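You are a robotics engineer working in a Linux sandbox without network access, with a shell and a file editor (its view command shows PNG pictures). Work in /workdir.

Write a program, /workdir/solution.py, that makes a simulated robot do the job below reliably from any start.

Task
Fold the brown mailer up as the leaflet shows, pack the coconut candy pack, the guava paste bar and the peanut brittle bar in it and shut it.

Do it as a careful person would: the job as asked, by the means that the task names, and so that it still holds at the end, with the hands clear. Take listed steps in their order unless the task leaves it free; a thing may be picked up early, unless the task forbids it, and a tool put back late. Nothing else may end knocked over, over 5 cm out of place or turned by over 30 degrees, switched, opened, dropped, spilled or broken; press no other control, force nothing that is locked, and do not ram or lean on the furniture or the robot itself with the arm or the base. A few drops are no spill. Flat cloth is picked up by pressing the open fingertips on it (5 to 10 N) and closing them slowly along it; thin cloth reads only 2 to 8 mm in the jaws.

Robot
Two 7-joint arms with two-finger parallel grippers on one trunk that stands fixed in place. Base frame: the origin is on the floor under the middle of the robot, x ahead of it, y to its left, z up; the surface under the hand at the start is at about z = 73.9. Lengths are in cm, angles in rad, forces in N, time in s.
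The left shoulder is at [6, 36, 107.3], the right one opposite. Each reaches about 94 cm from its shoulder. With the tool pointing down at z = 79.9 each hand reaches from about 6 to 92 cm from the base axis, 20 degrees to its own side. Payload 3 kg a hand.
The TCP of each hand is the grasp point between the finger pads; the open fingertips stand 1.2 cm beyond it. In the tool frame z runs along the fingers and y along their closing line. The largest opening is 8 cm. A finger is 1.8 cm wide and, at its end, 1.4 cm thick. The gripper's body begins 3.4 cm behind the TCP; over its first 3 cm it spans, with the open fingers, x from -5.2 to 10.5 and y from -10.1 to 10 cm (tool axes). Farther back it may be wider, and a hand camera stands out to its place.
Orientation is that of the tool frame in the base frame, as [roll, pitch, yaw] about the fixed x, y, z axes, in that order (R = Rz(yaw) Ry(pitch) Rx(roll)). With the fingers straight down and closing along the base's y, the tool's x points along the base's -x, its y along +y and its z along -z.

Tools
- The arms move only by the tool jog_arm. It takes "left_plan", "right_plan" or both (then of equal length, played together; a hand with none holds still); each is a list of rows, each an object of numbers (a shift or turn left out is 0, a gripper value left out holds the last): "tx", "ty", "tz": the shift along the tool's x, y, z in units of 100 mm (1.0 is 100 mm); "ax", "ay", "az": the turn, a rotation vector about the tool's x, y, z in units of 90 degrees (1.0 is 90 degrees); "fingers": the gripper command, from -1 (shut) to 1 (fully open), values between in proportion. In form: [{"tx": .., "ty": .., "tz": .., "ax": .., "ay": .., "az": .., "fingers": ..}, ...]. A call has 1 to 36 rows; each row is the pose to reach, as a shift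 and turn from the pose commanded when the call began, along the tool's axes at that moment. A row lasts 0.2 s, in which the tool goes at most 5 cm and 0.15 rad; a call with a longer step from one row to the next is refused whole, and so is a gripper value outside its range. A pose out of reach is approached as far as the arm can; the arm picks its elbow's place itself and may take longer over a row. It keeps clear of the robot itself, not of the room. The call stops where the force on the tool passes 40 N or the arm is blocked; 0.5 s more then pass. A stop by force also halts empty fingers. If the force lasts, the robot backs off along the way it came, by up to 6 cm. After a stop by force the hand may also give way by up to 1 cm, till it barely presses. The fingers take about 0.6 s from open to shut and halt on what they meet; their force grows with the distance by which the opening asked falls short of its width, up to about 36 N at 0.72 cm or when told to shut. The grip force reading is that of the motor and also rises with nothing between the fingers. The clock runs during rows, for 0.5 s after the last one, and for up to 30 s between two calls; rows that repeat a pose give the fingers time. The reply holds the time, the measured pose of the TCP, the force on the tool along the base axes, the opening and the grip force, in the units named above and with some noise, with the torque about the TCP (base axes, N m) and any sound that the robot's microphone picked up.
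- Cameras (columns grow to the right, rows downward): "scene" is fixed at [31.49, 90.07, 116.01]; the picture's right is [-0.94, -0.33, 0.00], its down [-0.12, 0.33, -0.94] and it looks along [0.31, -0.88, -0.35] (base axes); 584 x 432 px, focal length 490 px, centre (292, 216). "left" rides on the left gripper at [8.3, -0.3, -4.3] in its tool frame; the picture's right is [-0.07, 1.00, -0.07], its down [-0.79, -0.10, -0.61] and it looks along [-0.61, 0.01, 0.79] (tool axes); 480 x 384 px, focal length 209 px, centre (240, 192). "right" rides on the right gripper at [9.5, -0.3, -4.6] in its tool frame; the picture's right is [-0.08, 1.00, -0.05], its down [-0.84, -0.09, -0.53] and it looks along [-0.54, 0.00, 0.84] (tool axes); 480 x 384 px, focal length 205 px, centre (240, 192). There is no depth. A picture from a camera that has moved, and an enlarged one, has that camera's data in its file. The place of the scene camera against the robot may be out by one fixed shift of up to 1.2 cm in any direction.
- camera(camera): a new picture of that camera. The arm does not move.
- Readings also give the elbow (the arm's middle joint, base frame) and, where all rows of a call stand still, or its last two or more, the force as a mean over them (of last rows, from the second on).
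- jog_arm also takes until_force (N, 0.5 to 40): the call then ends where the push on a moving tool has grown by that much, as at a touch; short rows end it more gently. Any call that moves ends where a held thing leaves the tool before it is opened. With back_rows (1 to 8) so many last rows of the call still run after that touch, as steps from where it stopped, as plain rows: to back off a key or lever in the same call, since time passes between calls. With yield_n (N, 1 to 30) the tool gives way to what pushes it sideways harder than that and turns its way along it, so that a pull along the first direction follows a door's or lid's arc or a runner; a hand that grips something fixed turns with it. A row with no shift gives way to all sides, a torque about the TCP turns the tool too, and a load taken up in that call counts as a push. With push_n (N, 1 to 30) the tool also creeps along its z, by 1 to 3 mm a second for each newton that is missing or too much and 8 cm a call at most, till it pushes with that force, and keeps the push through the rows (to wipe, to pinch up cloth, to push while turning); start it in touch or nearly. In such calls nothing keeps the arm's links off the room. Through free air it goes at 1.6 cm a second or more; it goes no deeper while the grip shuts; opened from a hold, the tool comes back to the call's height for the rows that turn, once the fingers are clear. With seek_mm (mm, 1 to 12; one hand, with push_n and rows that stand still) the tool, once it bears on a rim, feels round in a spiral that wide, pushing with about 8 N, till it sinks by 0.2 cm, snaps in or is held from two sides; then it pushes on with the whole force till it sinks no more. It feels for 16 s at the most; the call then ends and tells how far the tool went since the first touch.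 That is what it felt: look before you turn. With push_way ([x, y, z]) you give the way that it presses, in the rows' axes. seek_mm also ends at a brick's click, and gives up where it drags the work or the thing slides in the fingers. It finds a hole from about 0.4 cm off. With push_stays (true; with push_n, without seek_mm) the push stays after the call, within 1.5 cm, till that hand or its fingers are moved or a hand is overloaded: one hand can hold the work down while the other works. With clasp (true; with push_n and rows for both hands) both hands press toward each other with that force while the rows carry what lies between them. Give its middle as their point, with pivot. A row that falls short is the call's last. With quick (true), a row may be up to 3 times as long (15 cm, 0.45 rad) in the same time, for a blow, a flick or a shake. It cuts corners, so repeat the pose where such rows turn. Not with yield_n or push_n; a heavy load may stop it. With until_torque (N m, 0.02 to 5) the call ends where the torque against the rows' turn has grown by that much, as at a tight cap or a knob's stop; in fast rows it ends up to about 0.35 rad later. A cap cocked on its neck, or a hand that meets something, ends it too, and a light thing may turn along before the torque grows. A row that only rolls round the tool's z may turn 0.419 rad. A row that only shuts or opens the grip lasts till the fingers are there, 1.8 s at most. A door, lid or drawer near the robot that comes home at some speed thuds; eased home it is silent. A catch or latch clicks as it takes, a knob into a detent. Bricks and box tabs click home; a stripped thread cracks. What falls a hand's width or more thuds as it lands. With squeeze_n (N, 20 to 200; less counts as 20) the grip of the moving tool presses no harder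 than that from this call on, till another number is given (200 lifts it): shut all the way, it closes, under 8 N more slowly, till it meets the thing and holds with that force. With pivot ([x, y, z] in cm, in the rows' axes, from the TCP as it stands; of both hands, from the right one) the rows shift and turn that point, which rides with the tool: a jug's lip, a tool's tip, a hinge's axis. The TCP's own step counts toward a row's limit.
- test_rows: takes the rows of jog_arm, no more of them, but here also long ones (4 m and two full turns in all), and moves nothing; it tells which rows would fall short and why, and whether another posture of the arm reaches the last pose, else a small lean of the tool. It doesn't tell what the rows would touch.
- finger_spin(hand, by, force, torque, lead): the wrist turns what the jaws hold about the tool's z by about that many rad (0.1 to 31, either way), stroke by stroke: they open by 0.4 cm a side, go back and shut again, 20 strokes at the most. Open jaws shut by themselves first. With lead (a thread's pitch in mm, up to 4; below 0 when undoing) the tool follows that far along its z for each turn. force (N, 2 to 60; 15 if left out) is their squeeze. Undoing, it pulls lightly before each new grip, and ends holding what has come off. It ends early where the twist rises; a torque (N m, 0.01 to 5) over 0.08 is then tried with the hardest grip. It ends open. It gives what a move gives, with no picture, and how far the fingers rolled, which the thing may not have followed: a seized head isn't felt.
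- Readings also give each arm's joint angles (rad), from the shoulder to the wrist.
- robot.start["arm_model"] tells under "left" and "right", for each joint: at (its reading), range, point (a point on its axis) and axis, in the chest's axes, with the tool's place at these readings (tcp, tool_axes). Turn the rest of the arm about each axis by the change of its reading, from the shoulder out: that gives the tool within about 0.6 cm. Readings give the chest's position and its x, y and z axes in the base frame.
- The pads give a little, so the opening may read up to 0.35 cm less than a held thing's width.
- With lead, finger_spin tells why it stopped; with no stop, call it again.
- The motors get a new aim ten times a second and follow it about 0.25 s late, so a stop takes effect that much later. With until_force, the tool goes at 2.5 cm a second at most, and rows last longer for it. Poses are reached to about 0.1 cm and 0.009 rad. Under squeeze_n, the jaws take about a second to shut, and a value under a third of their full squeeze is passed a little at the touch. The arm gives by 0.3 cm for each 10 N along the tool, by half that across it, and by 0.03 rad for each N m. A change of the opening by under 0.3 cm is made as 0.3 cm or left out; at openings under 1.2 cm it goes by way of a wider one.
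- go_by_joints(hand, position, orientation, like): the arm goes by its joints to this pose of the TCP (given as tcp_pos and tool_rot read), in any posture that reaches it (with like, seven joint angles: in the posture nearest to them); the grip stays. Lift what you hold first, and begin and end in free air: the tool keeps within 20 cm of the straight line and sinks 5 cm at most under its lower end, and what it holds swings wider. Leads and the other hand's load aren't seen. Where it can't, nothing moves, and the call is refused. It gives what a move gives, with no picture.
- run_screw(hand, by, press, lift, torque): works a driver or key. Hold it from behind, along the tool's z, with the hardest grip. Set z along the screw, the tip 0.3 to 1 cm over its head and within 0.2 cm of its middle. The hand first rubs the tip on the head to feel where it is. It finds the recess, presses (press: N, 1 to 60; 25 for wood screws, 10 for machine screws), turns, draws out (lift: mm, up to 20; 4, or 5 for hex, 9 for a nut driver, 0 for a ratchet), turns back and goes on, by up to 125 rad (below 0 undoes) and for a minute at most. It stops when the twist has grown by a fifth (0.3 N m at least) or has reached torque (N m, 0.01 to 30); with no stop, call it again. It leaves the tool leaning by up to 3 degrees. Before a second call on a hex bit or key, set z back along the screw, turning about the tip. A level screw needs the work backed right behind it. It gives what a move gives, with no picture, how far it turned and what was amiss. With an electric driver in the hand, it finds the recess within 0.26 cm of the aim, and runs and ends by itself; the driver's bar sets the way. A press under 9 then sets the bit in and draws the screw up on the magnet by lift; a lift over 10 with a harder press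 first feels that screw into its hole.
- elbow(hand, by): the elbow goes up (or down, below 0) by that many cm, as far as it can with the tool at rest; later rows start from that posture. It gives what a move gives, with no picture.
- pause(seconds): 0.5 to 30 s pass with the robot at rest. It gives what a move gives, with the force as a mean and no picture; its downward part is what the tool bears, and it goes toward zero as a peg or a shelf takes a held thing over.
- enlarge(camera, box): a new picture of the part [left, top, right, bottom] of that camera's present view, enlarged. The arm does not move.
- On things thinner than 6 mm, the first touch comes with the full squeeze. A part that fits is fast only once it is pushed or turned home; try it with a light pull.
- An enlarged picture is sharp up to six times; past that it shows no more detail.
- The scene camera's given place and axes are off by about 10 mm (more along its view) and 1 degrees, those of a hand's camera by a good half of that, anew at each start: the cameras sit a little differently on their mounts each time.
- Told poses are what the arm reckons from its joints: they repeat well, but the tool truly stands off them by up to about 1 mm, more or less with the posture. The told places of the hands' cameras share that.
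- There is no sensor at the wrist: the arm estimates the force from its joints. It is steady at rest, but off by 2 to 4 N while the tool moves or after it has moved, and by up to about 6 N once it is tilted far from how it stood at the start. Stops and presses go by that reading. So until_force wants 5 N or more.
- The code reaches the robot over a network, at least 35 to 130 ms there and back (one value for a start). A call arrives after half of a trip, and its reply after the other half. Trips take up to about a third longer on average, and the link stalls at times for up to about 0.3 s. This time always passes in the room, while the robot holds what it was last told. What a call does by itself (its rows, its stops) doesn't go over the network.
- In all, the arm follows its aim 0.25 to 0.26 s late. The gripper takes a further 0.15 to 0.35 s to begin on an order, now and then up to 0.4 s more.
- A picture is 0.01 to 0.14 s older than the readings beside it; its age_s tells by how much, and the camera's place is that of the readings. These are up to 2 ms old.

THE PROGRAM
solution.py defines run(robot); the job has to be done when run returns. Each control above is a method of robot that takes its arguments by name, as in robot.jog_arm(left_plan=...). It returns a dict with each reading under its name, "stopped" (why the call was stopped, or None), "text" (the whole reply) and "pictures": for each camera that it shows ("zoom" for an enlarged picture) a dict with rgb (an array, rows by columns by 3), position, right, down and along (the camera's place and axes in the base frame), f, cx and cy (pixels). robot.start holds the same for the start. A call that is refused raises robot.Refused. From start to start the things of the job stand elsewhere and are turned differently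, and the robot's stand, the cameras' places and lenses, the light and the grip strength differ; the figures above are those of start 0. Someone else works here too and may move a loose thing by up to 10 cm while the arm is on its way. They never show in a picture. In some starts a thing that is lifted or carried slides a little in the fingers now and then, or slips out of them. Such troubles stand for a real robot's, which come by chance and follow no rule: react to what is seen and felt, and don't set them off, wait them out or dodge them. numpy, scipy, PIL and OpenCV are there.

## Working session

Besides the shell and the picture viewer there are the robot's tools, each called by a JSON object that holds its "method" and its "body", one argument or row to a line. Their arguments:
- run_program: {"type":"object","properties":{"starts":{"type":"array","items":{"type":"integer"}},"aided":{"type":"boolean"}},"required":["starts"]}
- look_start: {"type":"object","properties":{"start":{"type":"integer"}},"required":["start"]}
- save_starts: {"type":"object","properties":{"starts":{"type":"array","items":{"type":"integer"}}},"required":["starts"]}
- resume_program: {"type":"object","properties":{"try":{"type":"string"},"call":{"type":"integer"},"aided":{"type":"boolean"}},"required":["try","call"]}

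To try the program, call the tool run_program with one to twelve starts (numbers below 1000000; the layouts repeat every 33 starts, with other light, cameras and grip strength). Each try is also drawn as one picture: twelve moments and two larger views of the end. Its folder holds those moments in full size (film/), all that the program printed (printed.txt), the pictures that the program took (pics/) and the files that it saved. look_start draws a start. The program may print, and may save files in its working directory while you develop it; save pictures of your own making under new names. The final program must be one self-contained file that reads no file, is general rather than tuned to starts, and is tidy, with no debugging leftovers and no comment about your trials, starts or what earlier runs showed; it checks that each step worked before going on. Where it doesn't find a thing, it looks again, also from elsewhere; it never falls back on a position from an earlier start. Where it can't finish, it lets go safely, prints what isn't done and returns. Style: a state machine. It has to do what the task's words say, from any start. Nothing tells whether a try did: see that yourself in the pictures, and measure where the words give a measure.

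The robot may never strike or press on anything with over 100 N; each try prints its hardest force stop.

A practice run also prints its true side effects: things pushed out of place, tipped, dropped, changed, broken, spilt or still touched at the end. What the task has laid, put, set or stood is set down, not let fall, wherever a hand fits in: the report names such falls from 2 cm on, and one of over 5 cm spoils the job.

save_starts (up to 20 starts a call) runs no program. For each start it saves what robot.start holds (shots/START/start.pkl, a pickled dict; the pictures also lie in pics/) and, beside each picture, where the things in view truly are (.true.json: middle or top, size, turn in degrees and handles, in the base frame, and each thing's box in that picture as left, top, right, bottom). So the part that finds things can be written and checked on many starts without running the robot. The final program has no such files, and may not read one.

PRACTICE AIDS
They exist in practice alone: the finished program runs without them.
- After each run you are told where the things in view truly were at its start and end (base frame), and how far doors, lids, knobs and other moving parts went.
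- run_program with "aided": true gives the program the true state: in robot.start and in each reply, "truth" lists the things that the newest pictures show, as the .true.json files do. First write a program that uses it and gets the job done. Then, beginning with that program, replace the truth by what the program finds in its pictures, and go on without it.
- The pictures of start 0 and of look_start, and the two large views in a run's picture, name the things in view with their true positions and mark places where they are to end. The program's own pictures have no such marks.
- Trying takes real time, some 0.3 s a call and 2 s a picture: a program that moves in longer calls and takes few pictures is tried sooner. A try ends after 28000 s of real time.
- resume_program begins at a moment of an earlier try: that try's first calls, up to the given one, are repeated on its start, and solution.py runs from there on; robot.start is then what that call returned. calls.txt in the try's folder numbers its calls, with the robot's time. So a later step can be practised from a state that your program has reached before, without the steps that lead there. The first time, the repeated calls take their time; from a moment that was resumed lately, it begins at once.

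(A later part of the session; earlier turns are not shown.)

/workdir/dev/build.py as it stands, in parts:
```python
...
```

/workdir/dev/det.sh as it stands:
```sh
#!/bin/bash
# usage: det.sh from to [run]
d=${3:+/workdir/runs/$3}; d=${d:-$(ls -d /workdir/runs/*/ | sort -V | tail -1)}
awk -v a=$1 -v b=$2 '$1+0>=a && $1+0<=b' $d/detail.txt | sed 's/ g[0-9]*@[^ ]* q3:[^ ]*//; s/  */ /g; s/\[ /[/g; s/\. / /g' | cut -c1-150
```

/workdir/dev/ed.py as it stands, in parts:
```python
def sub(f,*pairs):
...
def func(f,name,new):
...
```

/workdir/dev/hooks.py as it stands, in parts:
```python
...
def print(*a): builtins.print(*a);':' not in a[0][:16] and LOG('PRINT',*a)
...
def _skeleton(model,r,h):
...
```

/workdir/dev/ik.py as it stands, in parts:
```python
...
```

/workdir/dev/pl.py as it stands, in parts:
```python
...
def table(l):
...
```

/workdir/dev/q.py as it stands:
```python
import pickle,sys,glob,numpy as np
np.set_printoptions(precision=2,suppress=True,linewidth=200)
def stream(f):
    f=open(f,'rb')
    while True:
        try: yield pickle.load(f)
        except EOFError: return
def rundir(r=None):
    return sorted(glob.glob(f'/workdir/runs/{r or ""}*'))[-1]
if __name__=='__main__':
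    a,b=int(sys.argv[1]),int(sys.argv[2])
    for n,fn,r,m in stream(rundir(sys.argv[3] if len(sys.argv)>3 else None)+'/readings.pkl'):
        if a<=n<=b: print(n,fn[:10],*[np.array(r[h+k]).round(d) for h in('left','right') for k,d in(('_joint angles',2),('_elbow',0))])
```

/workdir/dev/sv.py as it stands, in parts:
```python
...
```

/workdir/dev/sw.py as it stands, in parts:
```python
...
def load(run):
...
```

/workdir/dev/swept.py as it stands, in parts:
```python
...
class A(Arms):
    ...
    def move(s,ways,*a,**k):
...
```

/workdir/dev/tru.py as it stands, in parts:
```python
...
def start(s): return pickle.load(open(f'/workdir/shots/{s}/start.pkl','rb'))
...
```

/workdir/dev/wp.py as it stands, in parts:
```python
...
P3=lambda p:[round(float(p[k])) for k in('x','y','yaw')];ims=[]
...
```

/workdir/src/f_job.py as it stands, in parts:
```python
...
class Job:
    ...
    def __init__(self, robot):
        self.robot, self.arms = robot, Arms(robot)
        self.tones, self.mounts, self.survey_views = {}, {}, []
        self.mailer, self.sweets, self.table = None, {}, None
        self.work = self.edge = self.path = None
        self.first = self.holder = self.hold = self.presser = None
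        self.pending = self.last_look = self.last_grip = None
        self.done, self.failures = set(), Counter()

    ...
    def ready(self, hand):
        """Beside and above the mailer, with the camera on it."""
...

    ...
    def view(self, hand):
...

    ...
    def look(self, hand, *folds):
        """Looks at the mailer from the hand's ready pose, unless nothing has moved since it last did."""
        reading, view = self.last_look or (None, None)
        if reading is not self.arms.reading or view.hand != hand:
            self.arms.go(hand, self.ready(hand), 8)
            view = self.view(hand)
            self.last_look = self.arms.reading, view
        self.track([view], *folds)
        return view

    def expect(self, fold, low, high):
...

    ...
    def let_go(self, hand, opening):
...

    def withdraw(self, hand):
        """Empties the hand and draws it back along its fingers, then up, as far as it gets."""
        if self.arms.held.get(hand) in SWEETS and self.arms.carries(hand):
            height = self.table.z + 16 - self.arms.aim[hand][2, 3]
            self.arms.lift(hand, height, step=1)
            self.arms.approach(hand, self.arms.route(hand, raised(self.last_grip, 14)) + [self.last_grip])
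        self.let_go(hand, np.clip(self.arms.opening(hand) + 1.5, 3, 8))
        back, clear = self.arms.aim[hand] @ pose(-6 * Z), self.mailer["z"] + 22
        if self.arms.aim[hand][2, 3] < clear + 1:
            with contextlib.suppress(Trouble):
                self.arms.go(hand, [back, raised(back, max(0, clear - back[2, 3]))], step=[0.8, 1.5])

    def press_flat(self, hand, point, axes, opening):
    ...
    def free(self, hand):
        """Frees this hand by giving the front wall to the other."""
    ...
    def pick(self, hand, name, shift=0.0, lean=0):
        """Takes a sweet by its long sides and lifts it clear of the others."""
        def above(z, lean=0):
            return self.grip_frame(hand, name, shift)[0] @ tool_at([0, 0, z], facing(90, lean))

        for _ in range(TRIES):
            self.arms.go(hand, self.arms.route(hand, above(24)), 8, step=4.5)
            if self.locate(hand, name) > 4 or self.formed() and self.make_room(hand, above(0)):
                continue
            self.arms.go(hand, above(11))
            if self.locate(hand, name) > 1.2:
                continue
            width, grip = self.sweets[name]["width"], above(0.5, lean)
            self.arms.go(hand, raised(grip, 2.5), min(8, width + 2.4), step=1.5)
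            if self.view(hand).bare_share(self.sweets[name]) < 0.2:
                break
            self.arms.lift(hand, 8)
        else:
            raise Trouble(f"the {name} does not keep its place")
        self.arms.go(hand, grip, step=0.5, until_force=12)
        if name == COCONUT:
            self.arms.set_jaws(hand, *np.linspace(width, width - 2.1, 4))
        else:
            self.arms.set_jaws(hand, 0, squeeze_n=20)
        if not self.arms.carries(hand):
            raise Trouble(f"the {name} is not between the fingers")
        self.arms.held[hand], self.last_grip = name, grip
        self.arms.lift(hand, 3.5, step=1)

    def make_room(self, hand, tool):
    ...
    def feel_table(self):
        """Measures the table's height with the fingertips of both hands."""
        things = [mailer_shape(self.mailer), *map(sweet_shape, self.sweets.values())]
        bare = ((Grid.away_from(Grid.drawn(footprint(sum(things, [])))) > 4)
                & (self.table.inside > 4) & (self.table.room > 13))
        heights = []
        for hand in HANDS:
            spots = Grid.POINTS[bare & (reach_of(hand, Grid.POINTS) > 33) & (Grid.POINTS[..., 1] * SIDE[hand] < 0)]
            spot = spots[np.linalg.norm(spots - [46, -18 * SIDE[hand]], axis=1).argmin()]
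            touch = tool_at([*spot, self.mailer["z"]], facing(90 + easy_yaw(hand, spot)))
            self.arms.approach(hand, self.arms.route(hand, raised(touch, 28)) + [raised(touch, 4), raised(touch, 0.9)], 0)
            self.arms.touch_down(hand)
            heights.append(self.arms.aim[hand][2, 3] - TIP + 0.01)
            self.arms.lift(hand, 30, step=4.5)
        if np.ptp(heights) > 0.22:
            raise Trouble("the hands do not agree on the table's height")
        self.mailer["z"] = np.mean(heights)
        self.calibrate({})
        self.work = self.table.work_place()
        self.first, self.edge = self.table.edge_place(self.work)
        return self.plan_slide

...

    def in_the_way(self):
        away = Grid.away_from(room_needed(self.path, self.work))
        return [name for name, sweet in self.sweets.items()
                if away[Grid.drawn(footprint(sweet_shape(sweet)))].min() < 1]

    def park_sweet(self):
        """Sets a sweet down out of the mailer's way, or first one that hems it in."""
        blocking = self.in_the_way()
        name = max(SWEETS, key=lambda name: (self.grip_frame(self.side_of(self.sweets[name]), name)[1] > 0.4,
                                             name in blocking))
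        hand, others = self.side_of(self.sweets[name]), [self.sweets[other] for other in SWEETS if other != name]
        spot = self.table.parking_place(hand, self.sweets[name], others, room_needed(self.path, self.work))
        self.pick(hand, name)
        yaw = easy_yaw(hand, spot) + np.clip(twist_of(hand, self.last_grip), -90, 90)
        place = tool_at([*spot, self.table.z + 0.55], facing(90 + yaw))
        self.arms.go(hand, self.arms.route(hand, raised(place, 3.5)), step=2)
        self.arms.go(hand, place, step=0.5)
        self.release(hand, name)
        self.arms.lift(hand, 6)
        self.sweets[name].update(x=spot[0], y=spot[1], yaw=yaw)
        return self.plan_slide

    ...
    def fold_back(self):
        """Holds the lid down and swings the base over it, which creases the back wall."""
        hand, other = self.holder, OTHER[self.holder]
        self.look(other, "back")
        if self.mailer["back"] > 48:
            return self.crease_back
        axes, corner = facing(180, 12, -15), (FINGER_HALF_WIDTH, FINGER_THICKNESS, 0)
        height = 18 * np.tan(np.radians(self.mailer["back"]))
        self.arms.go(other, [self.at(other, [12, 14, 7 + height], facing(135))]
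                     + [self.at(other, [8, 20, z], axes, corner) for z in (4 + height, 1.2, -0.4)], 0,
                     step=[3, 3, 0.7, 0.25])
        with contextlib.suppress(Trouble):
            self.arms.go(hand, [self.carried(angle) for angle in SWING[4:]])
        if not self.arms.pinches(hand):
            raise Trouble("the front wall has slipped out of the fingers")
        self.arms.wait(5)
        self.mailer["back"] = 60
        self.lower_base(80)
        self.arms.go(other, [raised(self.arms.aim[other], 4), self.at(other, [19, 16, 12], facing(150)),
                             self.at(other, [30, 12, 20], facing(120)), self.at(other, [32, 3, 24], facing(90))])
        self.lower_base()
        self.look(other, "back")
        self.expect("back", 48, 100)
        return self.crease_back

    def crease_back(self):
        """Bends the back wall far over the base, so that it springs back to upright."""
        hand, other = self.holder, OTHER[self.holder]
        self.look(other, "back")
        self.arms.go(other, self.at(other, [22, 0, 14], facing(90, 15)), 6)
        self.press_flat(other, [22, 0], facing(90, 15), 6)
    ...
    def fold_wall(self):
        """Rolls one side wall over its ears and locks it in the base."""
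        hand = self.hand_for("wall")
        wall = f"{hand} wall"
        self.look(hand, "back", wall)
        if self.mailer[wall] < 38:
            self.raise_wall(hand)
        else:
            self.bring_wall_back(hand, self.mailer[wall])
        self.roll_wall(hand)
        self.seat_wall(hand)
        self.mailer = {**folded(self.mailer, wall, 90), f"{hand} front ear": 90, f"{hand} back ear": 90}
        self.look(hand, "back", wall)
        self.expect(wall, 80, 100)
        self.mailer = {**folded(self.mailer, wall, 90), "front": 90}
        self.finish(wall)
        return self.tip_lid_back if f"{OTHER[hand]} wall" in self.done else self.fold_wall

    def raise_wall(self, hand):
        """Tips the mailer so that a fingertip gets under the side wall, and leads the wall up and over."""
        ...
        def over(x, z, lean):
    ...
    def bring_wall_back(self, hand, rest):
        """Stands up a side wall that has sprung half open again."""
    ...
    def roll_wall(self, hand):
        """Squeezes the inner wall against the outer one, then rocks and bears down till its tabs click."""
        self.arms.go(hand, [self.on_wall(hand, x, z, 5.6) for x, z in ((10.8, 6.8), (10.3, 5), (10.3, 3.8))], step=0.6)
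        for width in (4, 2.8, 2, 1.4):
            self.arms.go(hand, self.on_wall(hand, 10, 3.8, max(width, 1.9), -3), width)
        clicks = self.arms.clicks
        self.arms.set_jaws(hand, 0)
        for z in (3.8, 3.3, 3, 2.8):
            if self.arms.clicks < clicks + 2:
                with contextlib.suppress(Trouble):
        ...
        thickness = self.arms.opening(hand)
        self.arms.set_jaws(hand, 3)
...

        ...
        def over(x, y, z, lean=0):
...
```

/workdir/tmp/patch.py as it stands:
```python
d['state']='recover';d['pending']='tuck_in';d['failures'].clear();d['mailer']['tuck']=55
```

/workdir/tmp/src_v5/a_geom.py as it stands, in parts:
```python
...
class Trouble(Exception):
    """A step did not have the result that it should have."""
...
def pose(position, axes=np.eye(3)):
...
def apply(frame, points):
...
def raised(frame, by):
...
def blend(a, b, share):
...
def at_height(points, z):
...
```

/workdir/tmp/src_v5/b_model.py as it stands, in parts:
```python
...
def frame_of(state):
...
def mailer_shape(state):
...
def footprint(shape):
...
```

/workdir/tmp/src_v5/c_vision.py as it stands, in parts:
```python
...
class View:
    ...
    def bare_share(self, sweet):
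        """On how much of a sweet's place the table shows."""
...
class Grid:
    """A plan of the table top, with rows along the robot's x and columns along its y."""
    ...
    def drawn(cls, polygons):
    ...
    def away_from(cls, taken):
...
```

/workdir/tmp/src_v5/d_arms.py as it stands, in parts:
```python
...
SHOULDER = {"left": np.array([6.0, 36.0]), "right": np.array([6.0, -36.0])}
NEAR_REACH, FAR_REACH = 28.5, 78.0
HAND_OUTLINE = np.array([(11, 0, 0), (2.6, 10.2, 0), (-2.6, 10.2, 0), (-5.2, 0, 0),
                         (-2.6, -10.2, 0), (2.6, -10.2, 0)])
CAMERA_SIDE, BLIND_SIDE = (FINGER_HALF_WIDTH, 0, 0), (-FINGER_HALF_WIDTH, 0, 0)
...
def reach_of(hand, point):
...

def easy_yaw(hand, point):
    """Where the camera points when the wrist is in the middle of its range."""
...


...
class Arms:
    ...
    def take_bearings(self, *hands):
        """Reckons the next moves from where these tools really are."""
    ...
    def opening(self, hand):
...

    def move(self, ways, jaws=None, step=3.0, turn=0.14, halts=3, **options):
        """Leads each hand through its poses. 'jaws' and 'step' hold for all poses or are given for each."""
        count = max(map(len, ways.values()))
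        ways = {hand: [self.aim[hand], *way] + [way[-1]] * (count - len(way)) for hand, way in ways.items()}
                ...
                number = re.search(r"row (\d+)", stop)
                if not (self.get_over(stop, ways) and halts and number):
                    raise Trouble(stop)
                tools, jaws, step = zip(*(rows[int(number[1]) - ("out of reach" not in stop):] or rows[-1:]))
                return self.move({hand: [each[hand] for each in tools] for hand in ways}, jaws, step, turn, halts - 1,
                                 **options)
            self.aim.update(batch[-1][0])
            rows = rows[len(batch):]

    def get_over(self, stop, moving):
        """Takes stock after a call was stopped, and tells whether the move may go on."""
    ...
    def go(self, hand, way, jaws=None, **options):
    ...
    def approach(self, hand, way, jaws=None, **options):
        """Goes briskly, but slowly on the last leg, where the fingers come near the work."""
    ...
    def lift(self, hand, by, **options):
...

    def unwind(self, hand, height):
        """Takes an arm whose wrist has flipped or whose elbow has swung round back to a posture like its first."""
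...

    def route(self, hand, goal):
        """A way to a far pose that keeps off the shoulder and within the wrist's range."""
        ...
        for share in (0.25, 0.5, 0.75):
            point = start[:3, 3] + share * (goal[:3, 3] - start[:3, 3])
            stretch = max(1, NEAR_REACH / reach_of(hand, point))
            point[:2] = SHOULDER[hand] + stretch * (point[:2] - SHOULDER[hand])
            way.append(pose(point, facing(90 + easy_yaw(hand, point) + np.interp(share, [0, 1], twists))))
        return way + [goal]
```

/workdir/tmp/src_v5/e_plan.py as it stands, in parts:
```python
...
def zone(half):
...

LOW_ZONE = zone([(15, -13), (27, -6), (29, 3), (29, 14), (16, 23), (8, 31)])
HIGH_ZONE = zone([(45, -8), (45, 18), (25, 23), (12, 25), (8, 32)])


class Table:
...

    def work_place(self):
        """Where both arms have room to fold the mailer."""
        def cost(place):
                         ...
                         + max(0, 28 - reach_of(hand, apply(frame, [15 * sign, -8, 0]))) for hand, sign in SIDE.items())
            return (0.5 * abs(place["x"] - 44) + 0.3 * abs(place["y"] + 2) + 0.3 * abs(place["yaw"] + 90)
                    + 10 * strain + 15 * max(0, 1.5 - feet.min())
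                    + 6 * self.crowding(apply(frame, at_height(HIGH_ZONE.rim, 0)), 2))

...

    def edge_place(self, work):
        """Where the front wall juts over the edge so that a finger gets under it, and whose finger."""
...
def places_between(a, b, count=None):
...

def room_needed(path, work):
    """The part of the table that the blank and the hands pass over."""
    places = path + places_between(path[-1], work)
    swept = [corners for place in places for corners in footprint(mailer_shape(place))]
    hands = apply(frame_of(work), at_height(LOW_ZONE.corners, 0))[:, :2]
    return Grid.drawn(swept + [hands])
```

```bash
cd /workdir && bash dev/det.sh 176 182 115_start80; python3 dev/q.py 178 180 115_start80; python3 - <<'E'
exec(open('/workdir/dev/sw.py').read().split("if __name__")[0])
R=load('115_start80')
for n in (163,178):
    fn,r,m=R[n];I=np.linalg.inv(frame_of(m))
    print(n,_skeleton(_MODEL,r,'left').round(0).tolist())
E
```

```text
176 look L[-18 -3 21.]F[0 -2 0]w8.0 rF[0 -1 0] [-0.04 -0.04 -0.0 -0.1]
178 raise_wall L[-27.6 -3.5 1.3]F[1 1 6]w0.0 rF[0 0 0] [-0.02 -0.00 -0.0 -0.0]
179 raise_wall lF[0 2 5] R[6.6 -2.3 9.7]F[-1 -2 -1]w0.29 [-0.07 0.59 2.7 -0.0 t27]
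180 raise_wall L[-24.2 -3.5 1.3]F[-3 2 8]w0.0 rF[0 -2 -1] gua=[31.3,31.6,74.1]t0 [0.03 0.61 2.7 -0.1 t27]
181 raise_wall L[-23.5 -3.5 3.9]F[1 1 2]w0.0 R[6.7 -5.7 5.1]F[1 -1 2]w0.29 LIW=8 LOW=14 LWT=8 [-0.06 0.03 0.1 -0.2 t1]
182 raise_wall L[-6.6 -1 8.8]F[-2 -2 2]w0.0 rF[2 -1 0] LFE=90 LIW=10 LOW=90 LWT=69 [-0.11 0.01 0.1 -0.1 t1]
178 raise_wall [ 0.49  0.33 -0.36  2.86  1.91  0.9   0.01] [ 23.  30. 135.] [ 1.63  0.42 -0.88  2.59  1.53  0.61 -2.39] [ 11. -18. 134.]
179 raise_wall [ 0.49  0.33 -0.36  2.86  1.91  0.9   0.01] [ 23.  30. 135.] [ 1.45  0.52 -0.96  2.3   0.99  1.2  -1.9 ] [ 15. -17. 132.]
180 raise_wall [ 0.54  0.33 -0.29  2.83  2.    0.87  0.04] [ 22.  29. 135.] [ 1.45  0.52 -0.96  2.3   0.98  1.2  -1.9 ] [ 15. -17. 133.]
163 [[6.0, 36.0, 107.0], [13.0, 23.0, 135.0], [21.0, 22.0, 133.0], [30.0, 33.0, 96.0], [30.0, 40.0, 90.0], [32.0, 30.0, 80.0]]
178 [[6.0, 36.0, 107.0], [15.0, 31.0, 137.0], [23.0, 30.0, 135.0], [31.0, 34.0, 96.0], [30.0, 40.0, 90.0], [32.0, 30.0, 80.0]]
```

```bash
cd /workdir && grep -h "'stopped'" runs/*/log.txt | sed "s/.*'stopped': //; s/[0-9]\+/N/g; s/left\|right/H/" | cut -c1-170 | sort | uniq -c | sort -rn | head -12
python3 - <<'E'
import sys;sys.path.insert(0,'dev')
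from ed import *
sub('d_arms','''def easy_yaw(hand, point):''','''def off_shoulder(hand, tool):
    """The pose, shifted outward if the arm could not fold up enough to rise from it."""
    stretch = max(0, NEAR_REACH / reach_of(hand, tool[:3, 3]) - 1)
    return pose([*stretch * (tool[:2, 3] - SHOULDER[hand]), 0]) @ tool


def easy_yaw(hand, point):''','''            point = start[:3, 3] + share * (goal[:3, 3] - start[:3, 3])
            stretch = max(1, NEAR_REACH / reach_of(hand, point))
            point[:2] = SHOULDER[hand] + stretch * (point[:2] - SHOULDER[hand])
''','''            point = off_shoulder(hand, blend(start, goal, share))[:3, 3]
''','''                if not (self.get_over(stop, ways) and halts and number):
                    raise Trouble(stop)
''','''                jolt = "passed its limit" in stop and halts == HALTS and "until_force" not in options
                if not ((self.get_over(stop, ways) or jolt) and halts and number):
                    raise Trouble(stop)
''','''                return self.move({hand: [each[hand] for each in tools] for hand in ways}, jaws, step, turn, halts - 1,
                                 **options)
''','''                return self.move({hand: [each[hand] for each in tools] for hand in ways}, jaws, step, turn / 2,
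                                 halts - 1, **options)
''','''turn=0.14, halts=3, **options):
        """Leads each hand through its poses. 'jaws' and 'step' hold for all poses or are given for each."""
''','''turn=0.14, halts=HALTS, **options):
        """Leads each hand through its poses. 'jaws' and 'step' hold for all poses or are given for each.

        After a harmless stop or a single jolt it goes on, turning more slowly.
        """
''','''NEAR_REACH, FAR_REACH = 28.5, 78.0
''','''NEAR_REACH, FAR_REACH = 28.5, 78.0
HALTS = 3
''','''    def unwind(self, hand, height):''','''    def raise_elbow(self, hand):
        """Brings an elbow that has drifted sideways back over the line from shoulder to wrist."""
        x, y = apply(self.aim[hand], -21 * Z)[:2] - SHOULDER[hand]
        if abs((self.reading[f"{hand}_elbow"][:2] - SHOULDER[hand]) @ [-y, x]) > 9 * np.hypot(x, y):
            with contextlib.suppress(self.robot.Refused):
                self.reading = self.robot.elbow(hand=hand, by=20)
            self.take_bearings(hand)

    def unwind(self, hand, height):''')
sub('e_plan','''LOW_ZONE = zone([(15, -13), (27, -6), (29, 3), (29, 14), (16, 23), (8, 31)])
HIGH_ZONE = zone([(45, -8), (45, 18), (25, 23), (12, 25), (8, 32)])
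''','''LOW_ZONE = zone([(15, -13), (36, -7), (36, 2), (29, 14), (17, 22), (17, 31)])
BLANK_ZONE = zone([(40, -8), (40, 12), (12, 26), (8, 32)])
TRAY_ZONE = zone([(45, -8), (45, 18), (25, 22), (12, 24)])
''','''    def work_place(self):
        """Where both arms have room to fold the mailer."""''','''    def work_place(self, needed):
        """Where both arms reach well and a zone round the mailer is free."""''',
'0.5 * abs(place["x"] - 44)','0.5 * abs(place["x"] - 46)',
'at_height(HIGH_ZONE.rim, 0)','at_height(needed.rim, 0)',
'''def room_needed(path, work):
    """The part of the table that the blank and the hands pass over."""
    places = path + places_between(path[-1], work)
    swept = [corners for place in places for corners in footprint(mailer_shape(place))]
    hands = apply(frame_of(work), at_height(LOW_ZONE.corners, 0))[:, :2]
    return Grid.drawn(swept + [hands])
''','''def room_needed(path, blank_place, tray_place):
    """The part of the table that the blank and the hands pass over."""
    places = path + places_between(path[-1], blank_place)
    swept = [corners for place in places for corners in footprint(mailer_shape(place))]
    hands = footprint([(frame_of(place), LOW_ZONE) for place in places_between(blank_place, tray_place)])
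    return Grid.drawn(swept + hands)
''')
sub('f_job','''        self.work = self.edge = self.path = None
''','''        self.edge = self.work = self.tray_place = self.path = None
''','''            self.arms.go(hand, self.ready(hand), 8)
''','''            self.arms.go(hand, self.ready(hand), 8)
            self.arms.raise_elbow(hand)
''','(reach_of(hand, Grid.POINTS) > 33)','(reach_of(hand, Grid.POINTS) > 40)',
'''        self.work = self.table.work_place()
''','''        self.work, self.tray_place = map(self.table.work_place, (BLANK_ZONE, TRAY_ZONE))
''','''Grid.away_from(room_needed(self.path, self.work))''','''Grid.away_from(self.room_needed())''',
'''others, room_needed(self.path, self.work))''','''others, self.room_needed())''',
'''    def in_the_way(self):
''','''    def room_needed(self):
        """The part of the table that the blank and the hands pass over."""
        places = self.path + places_between(self.edge, self.work)
        hands = [(frame_of(place), LOW_ZONE) for place in places_between(self.work, self.tray_place)]
        return Grid.drawn(footprint(sum(map(mailer_shape, places), hands)))

    def in_the_way(self):
''','''        if self.mailer["back"] > 48:
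            return self.crease_back
''','''        if self.mailer["back"] > 48:
            return self.move_on
''','''        self.expect("back", 48, 100)
        return self.crease_back
''','''        self.expect("back", 48, 100)
        return self.move_on

    def move_on(self):
        """With the lid off the table, the mailer can stand where the arms reach better."""
        self.work, self.pending = self.tray_place, self.crease_back
        return self.resume
''','''            self.arms.go(hand, self.arms.route(hand, above(24)), 8, step=4.5)
''','''            self.arms.go(hand, self.arms.route(hand, off_shoulder(hand, above(24))), 8, step=4.5)
''','''            self.arms.go(hand, above(11))
''','''            self.arms.go(hand, off_shoulder(hand, above(11)))
''','''            width, grip = self.sweets[name]["width"], above(0.5, lean)
            self.arms.go(hand, raised(grip, 2.5), min(8, width + 2.4), step=1.5)
            if self.view(hand).bare_share(self.sweets[name]) < 0.2:
                break
            self.arms.lift(hand, 8)
''','''            width, grip = self.sweets[name]["width"], above(0.5, lean * (reach_of(hand, above(0)[:3, 3]) > 26))
            beside = off_shoulder(hand, raised(grip, 2.5))
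            self.arms.go(hand, [beside, raised(grip, 2.5)], min(8, width + 2.4), step=1.5)
            if self.view(hand).bare_share(self.sweets[name]) < 0.2:
                break
            self.arms.go(hand, [beside, raised(beside, 8)])
''','''        self.arms.lift(hand, 3.5, step=1)
''','''        self.arms.go(hand, [raised(grip, 2.5), off_shoulder(hand, raised(grip, 3.5))], step=1)
''','''            self.arms.approach(hand, self.arms.route(hand, raised(self.last_grip, 14)) + [self.last_grip])
        self.let_go(hand, np.clip(self.arms.opening(hand) + 1.5, 3, 8))
        back, clear = self.arms.aim[hand] @ pose(-6 * Z), self.mailer["z"] + 22
        if self.arms.aim[hand][2, 3] < clear + 1:
            with contextlib.suppress(Trouble):
                self.arms.go(hand, [back, raised(back, max(0, clear - back[2, 3]))], step=[0.8, 1.5])
''','''            beside = off_shoulder(hand, raised(self.last_grip, 2.5))
            self.arms.approach(hand, self.arms.route(hand, raised(beside, 12)) + [beside, self.last_grip])
        self.let_go(hand, np.clip(self.arms.opening(hand) + 1.5, 3, 8))
        tool, clear = self.arms.aim[hand], self.mailer["z"] + 22
        back = off_shoulder(hand, tool @ pose(-6 * Z))
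        if tool[2, 3] < clear + 1:
            with contextlib.suppress(Trouble):
                self.arms.go(hand, [tool @ pose(-2 * Z), back, raised(back, max(0, clear - back[2, 3]))],
                             step=[0.8, 0.8, 1.5])
''','''        if self.mailer[wall] < 38:
            self.raise_wall(hand)
        else:
            self.bring_wall_back(hand, self.mailer[wall])
''','''        if f"{wall} creased" in self.done and self.mailer[wall] > 38:
            self.bring_wall_back(hand, self.mailer[wall])
        else:
            self.raise_wall(hand)
''','''        clicks = self.arms.clicks
''','''        self.done.add(f"{hand} wall creased")
        clicks = self.arms.clicks
''')
func('e_plan','room_needed','')
E
tail -12 src/e_plan.py; grep -n "room_needed\|HIGH_ZONE\|work_place" dev/pl.py dev/sv.py dev/wp.py
```

```text
     36 'stopped in row N (H hand): the force on the tool passed its limit at N N (the readings are from after the stop); the commanded pose is now the measured one'}
     18 'stopped in row N (H hand): the held thing left the tool; the commanded pose is now the measured one'}
     18     if 'until_force' not in kw and 'push_n' not in kw: raise RuntimeError('stopped')
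      1 ['stopped', 'text', 't', 'H_tcp_pos', 'left_tool_rot', 'left_ft_force', 'left_mean force', 'left_torque', 'left_width', 'left_grip_force', 'left_joint angles', 'left_elbo
    half = (FINGER_HALF_WIDTH, FINGER_THICKNESS) if yaw % 180 else (FINGER_THICKNESS, FINGER_HALF_WIDTH)
    return tool_at([*corner + np.sign(corner) * np.add(half, 0.15 + gap), z], facing(yaw))


def overreach(frame, pair):
    """By how much fingertips in these corners are too near, too far or across each other."""
    tips = {hand: apply(frame, [*corner + 1.3 * np.sign(corner), 0]) for hand, corner in pair.items()}
    reaches = [reach_of(hand, tip) for hand, tip in tips.items()]
    return max(NEAR_REACH - min(reaches), max(reaches) - FAR_REACH, 3 + (tips["right"][1] - tips["left"][1]) / 2)



dev/pl.py:14:    T=table(l);w=T.work_place();h,e=T.edge_place(w);m=dict(l['m']);a=rng.uniform(0,6.3);m['x']+=sh*np.cos(a);m['y']+=sh*np.sin(a);o=[P3(m)];t0=time.time();over=0
dev/wp.py:7:    w=T.work_place();h,e=T.edge_place(w)
dev/wp.py:8:    print(run,P3(d['work']),'->',P3(w),h,P3(e),'room %.1f'%Grid.least(T.room,apply(frame_of(w),at_height(HIGH_ZONE.rim,0))),[round(float(reach_of(h,apply(frame_of(w),[15*s,-8,0])))) for h,s in SIDE.items()])
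dev/wp.py:11:    dr(footprint(mailer_shape(w)),(255,255,255));dr([apply(frame_of(w),at_height(HIGH_ZONE.corners,0))],(255,0,0))
```

```bash
cd /workdir && python3 - <<'E'
s=open('src/e_plan.py').read().rstrip('\n')+'\n\n\n';open('src/e_plan.py','w').write(s)
import sys;sys.path.insert(0,'dev')
from ed import *
sub('/workdir/dev/pl.py','T.work_place()','T.work_place(BLANK_ZONE)')
sub('/workdir/dev/wp.py','w=T.work_place();h,e=T.edge_place(w)','w0=T.work_place(BLANK_ZONE);w=T.work_place(TRAY_ZONE);h,e=T.edge_place(w0);HIGH_ZONE=TRAY_ZONE',"'->',P3(w)","'->',P3(w0),P3(w)")
E
python3 dev/wp.py 115_start72 115_start74 115_start80 115_start96 112_start79 112_start82 112_start75 111_start86 $(ls runs | grep -E "start(59|62|85|5)$" | tail -30 | while read r; do ls runs/$r/state0.pkl >/dev/null 2>&1 && echo $r; done | tac | sort -t_ -k2,2 -u)
```

```text
115_start72 [38, -2, -90] -> [38, -2, -90] [46, -2, -90] left [35, -3, -90] room 2.0 [39, 37]
115_start74 [42, -8, -90] -> [43, -10, -90] [44, -2, -90] left [39, -9, -90] room 1.9 [38, 36]
115_start80 [41, -2, -78] -> [41, -2, -90] [41, -2, -78] left [37, -3, -86] room 2.4 [35, 35]
115_start96 [40, -2, -90] -> [46, -2, -90] [45, -6, -86] right [40, 2, -90] room 2.1 [41, 35]
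112_start79 [41, -14, -86] -> [41, -12, -90] [45, -2, -90] left [41, -11, -90] room 2.0 [39, 36]
112_start82 [38, -6, -90] -> [40, -2, -90] [38, -2, -90] left [36, -3, -86] room 2.2 [33, 31]
112_start75 [47, -2, -90] -> [47, -2, -90] [47, -2, -90] left [47, -3, -86] room 8.2 [40, 38]
111_start86 [40, -18, -82] -> [40, -18, -82] [42, -2, -90] left [37, -18, -82] room 2.5 [36, 34]
098_start5 [40, -18, -82] -> [40, -16, -82] [39, -10, -82] left [38, -16, -82] room 2.1 [40, 29]
107_start59 [43, -2, -90] -> [43, -2, -90] [46, -2, -90] left [41, -1, -90] room 3.8 [39, 37]
101_start62 [44, -2, -90] -> [46, -2, -90] [46, -2, -90] left [35, -3, -90] room 3.7 [39, 37]
108_start85 [50, 2, -98] -> [50, 2, -98] [50, 2, -98] right [52, 2, -98] room 5.7 [42, 42]
```

View /workdir/tmp/a.png

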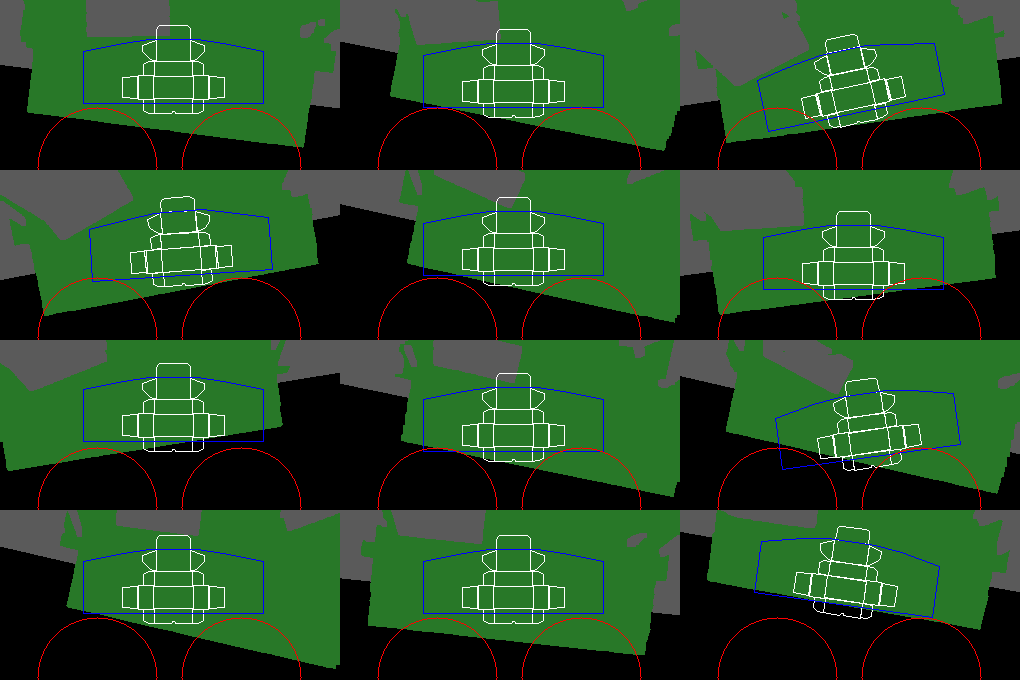

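```bash
cd /workdir && python3 dev/build.py && python3 -m pyflakes solution.py 2>/dev/null | head
```

```text
(no output)
```

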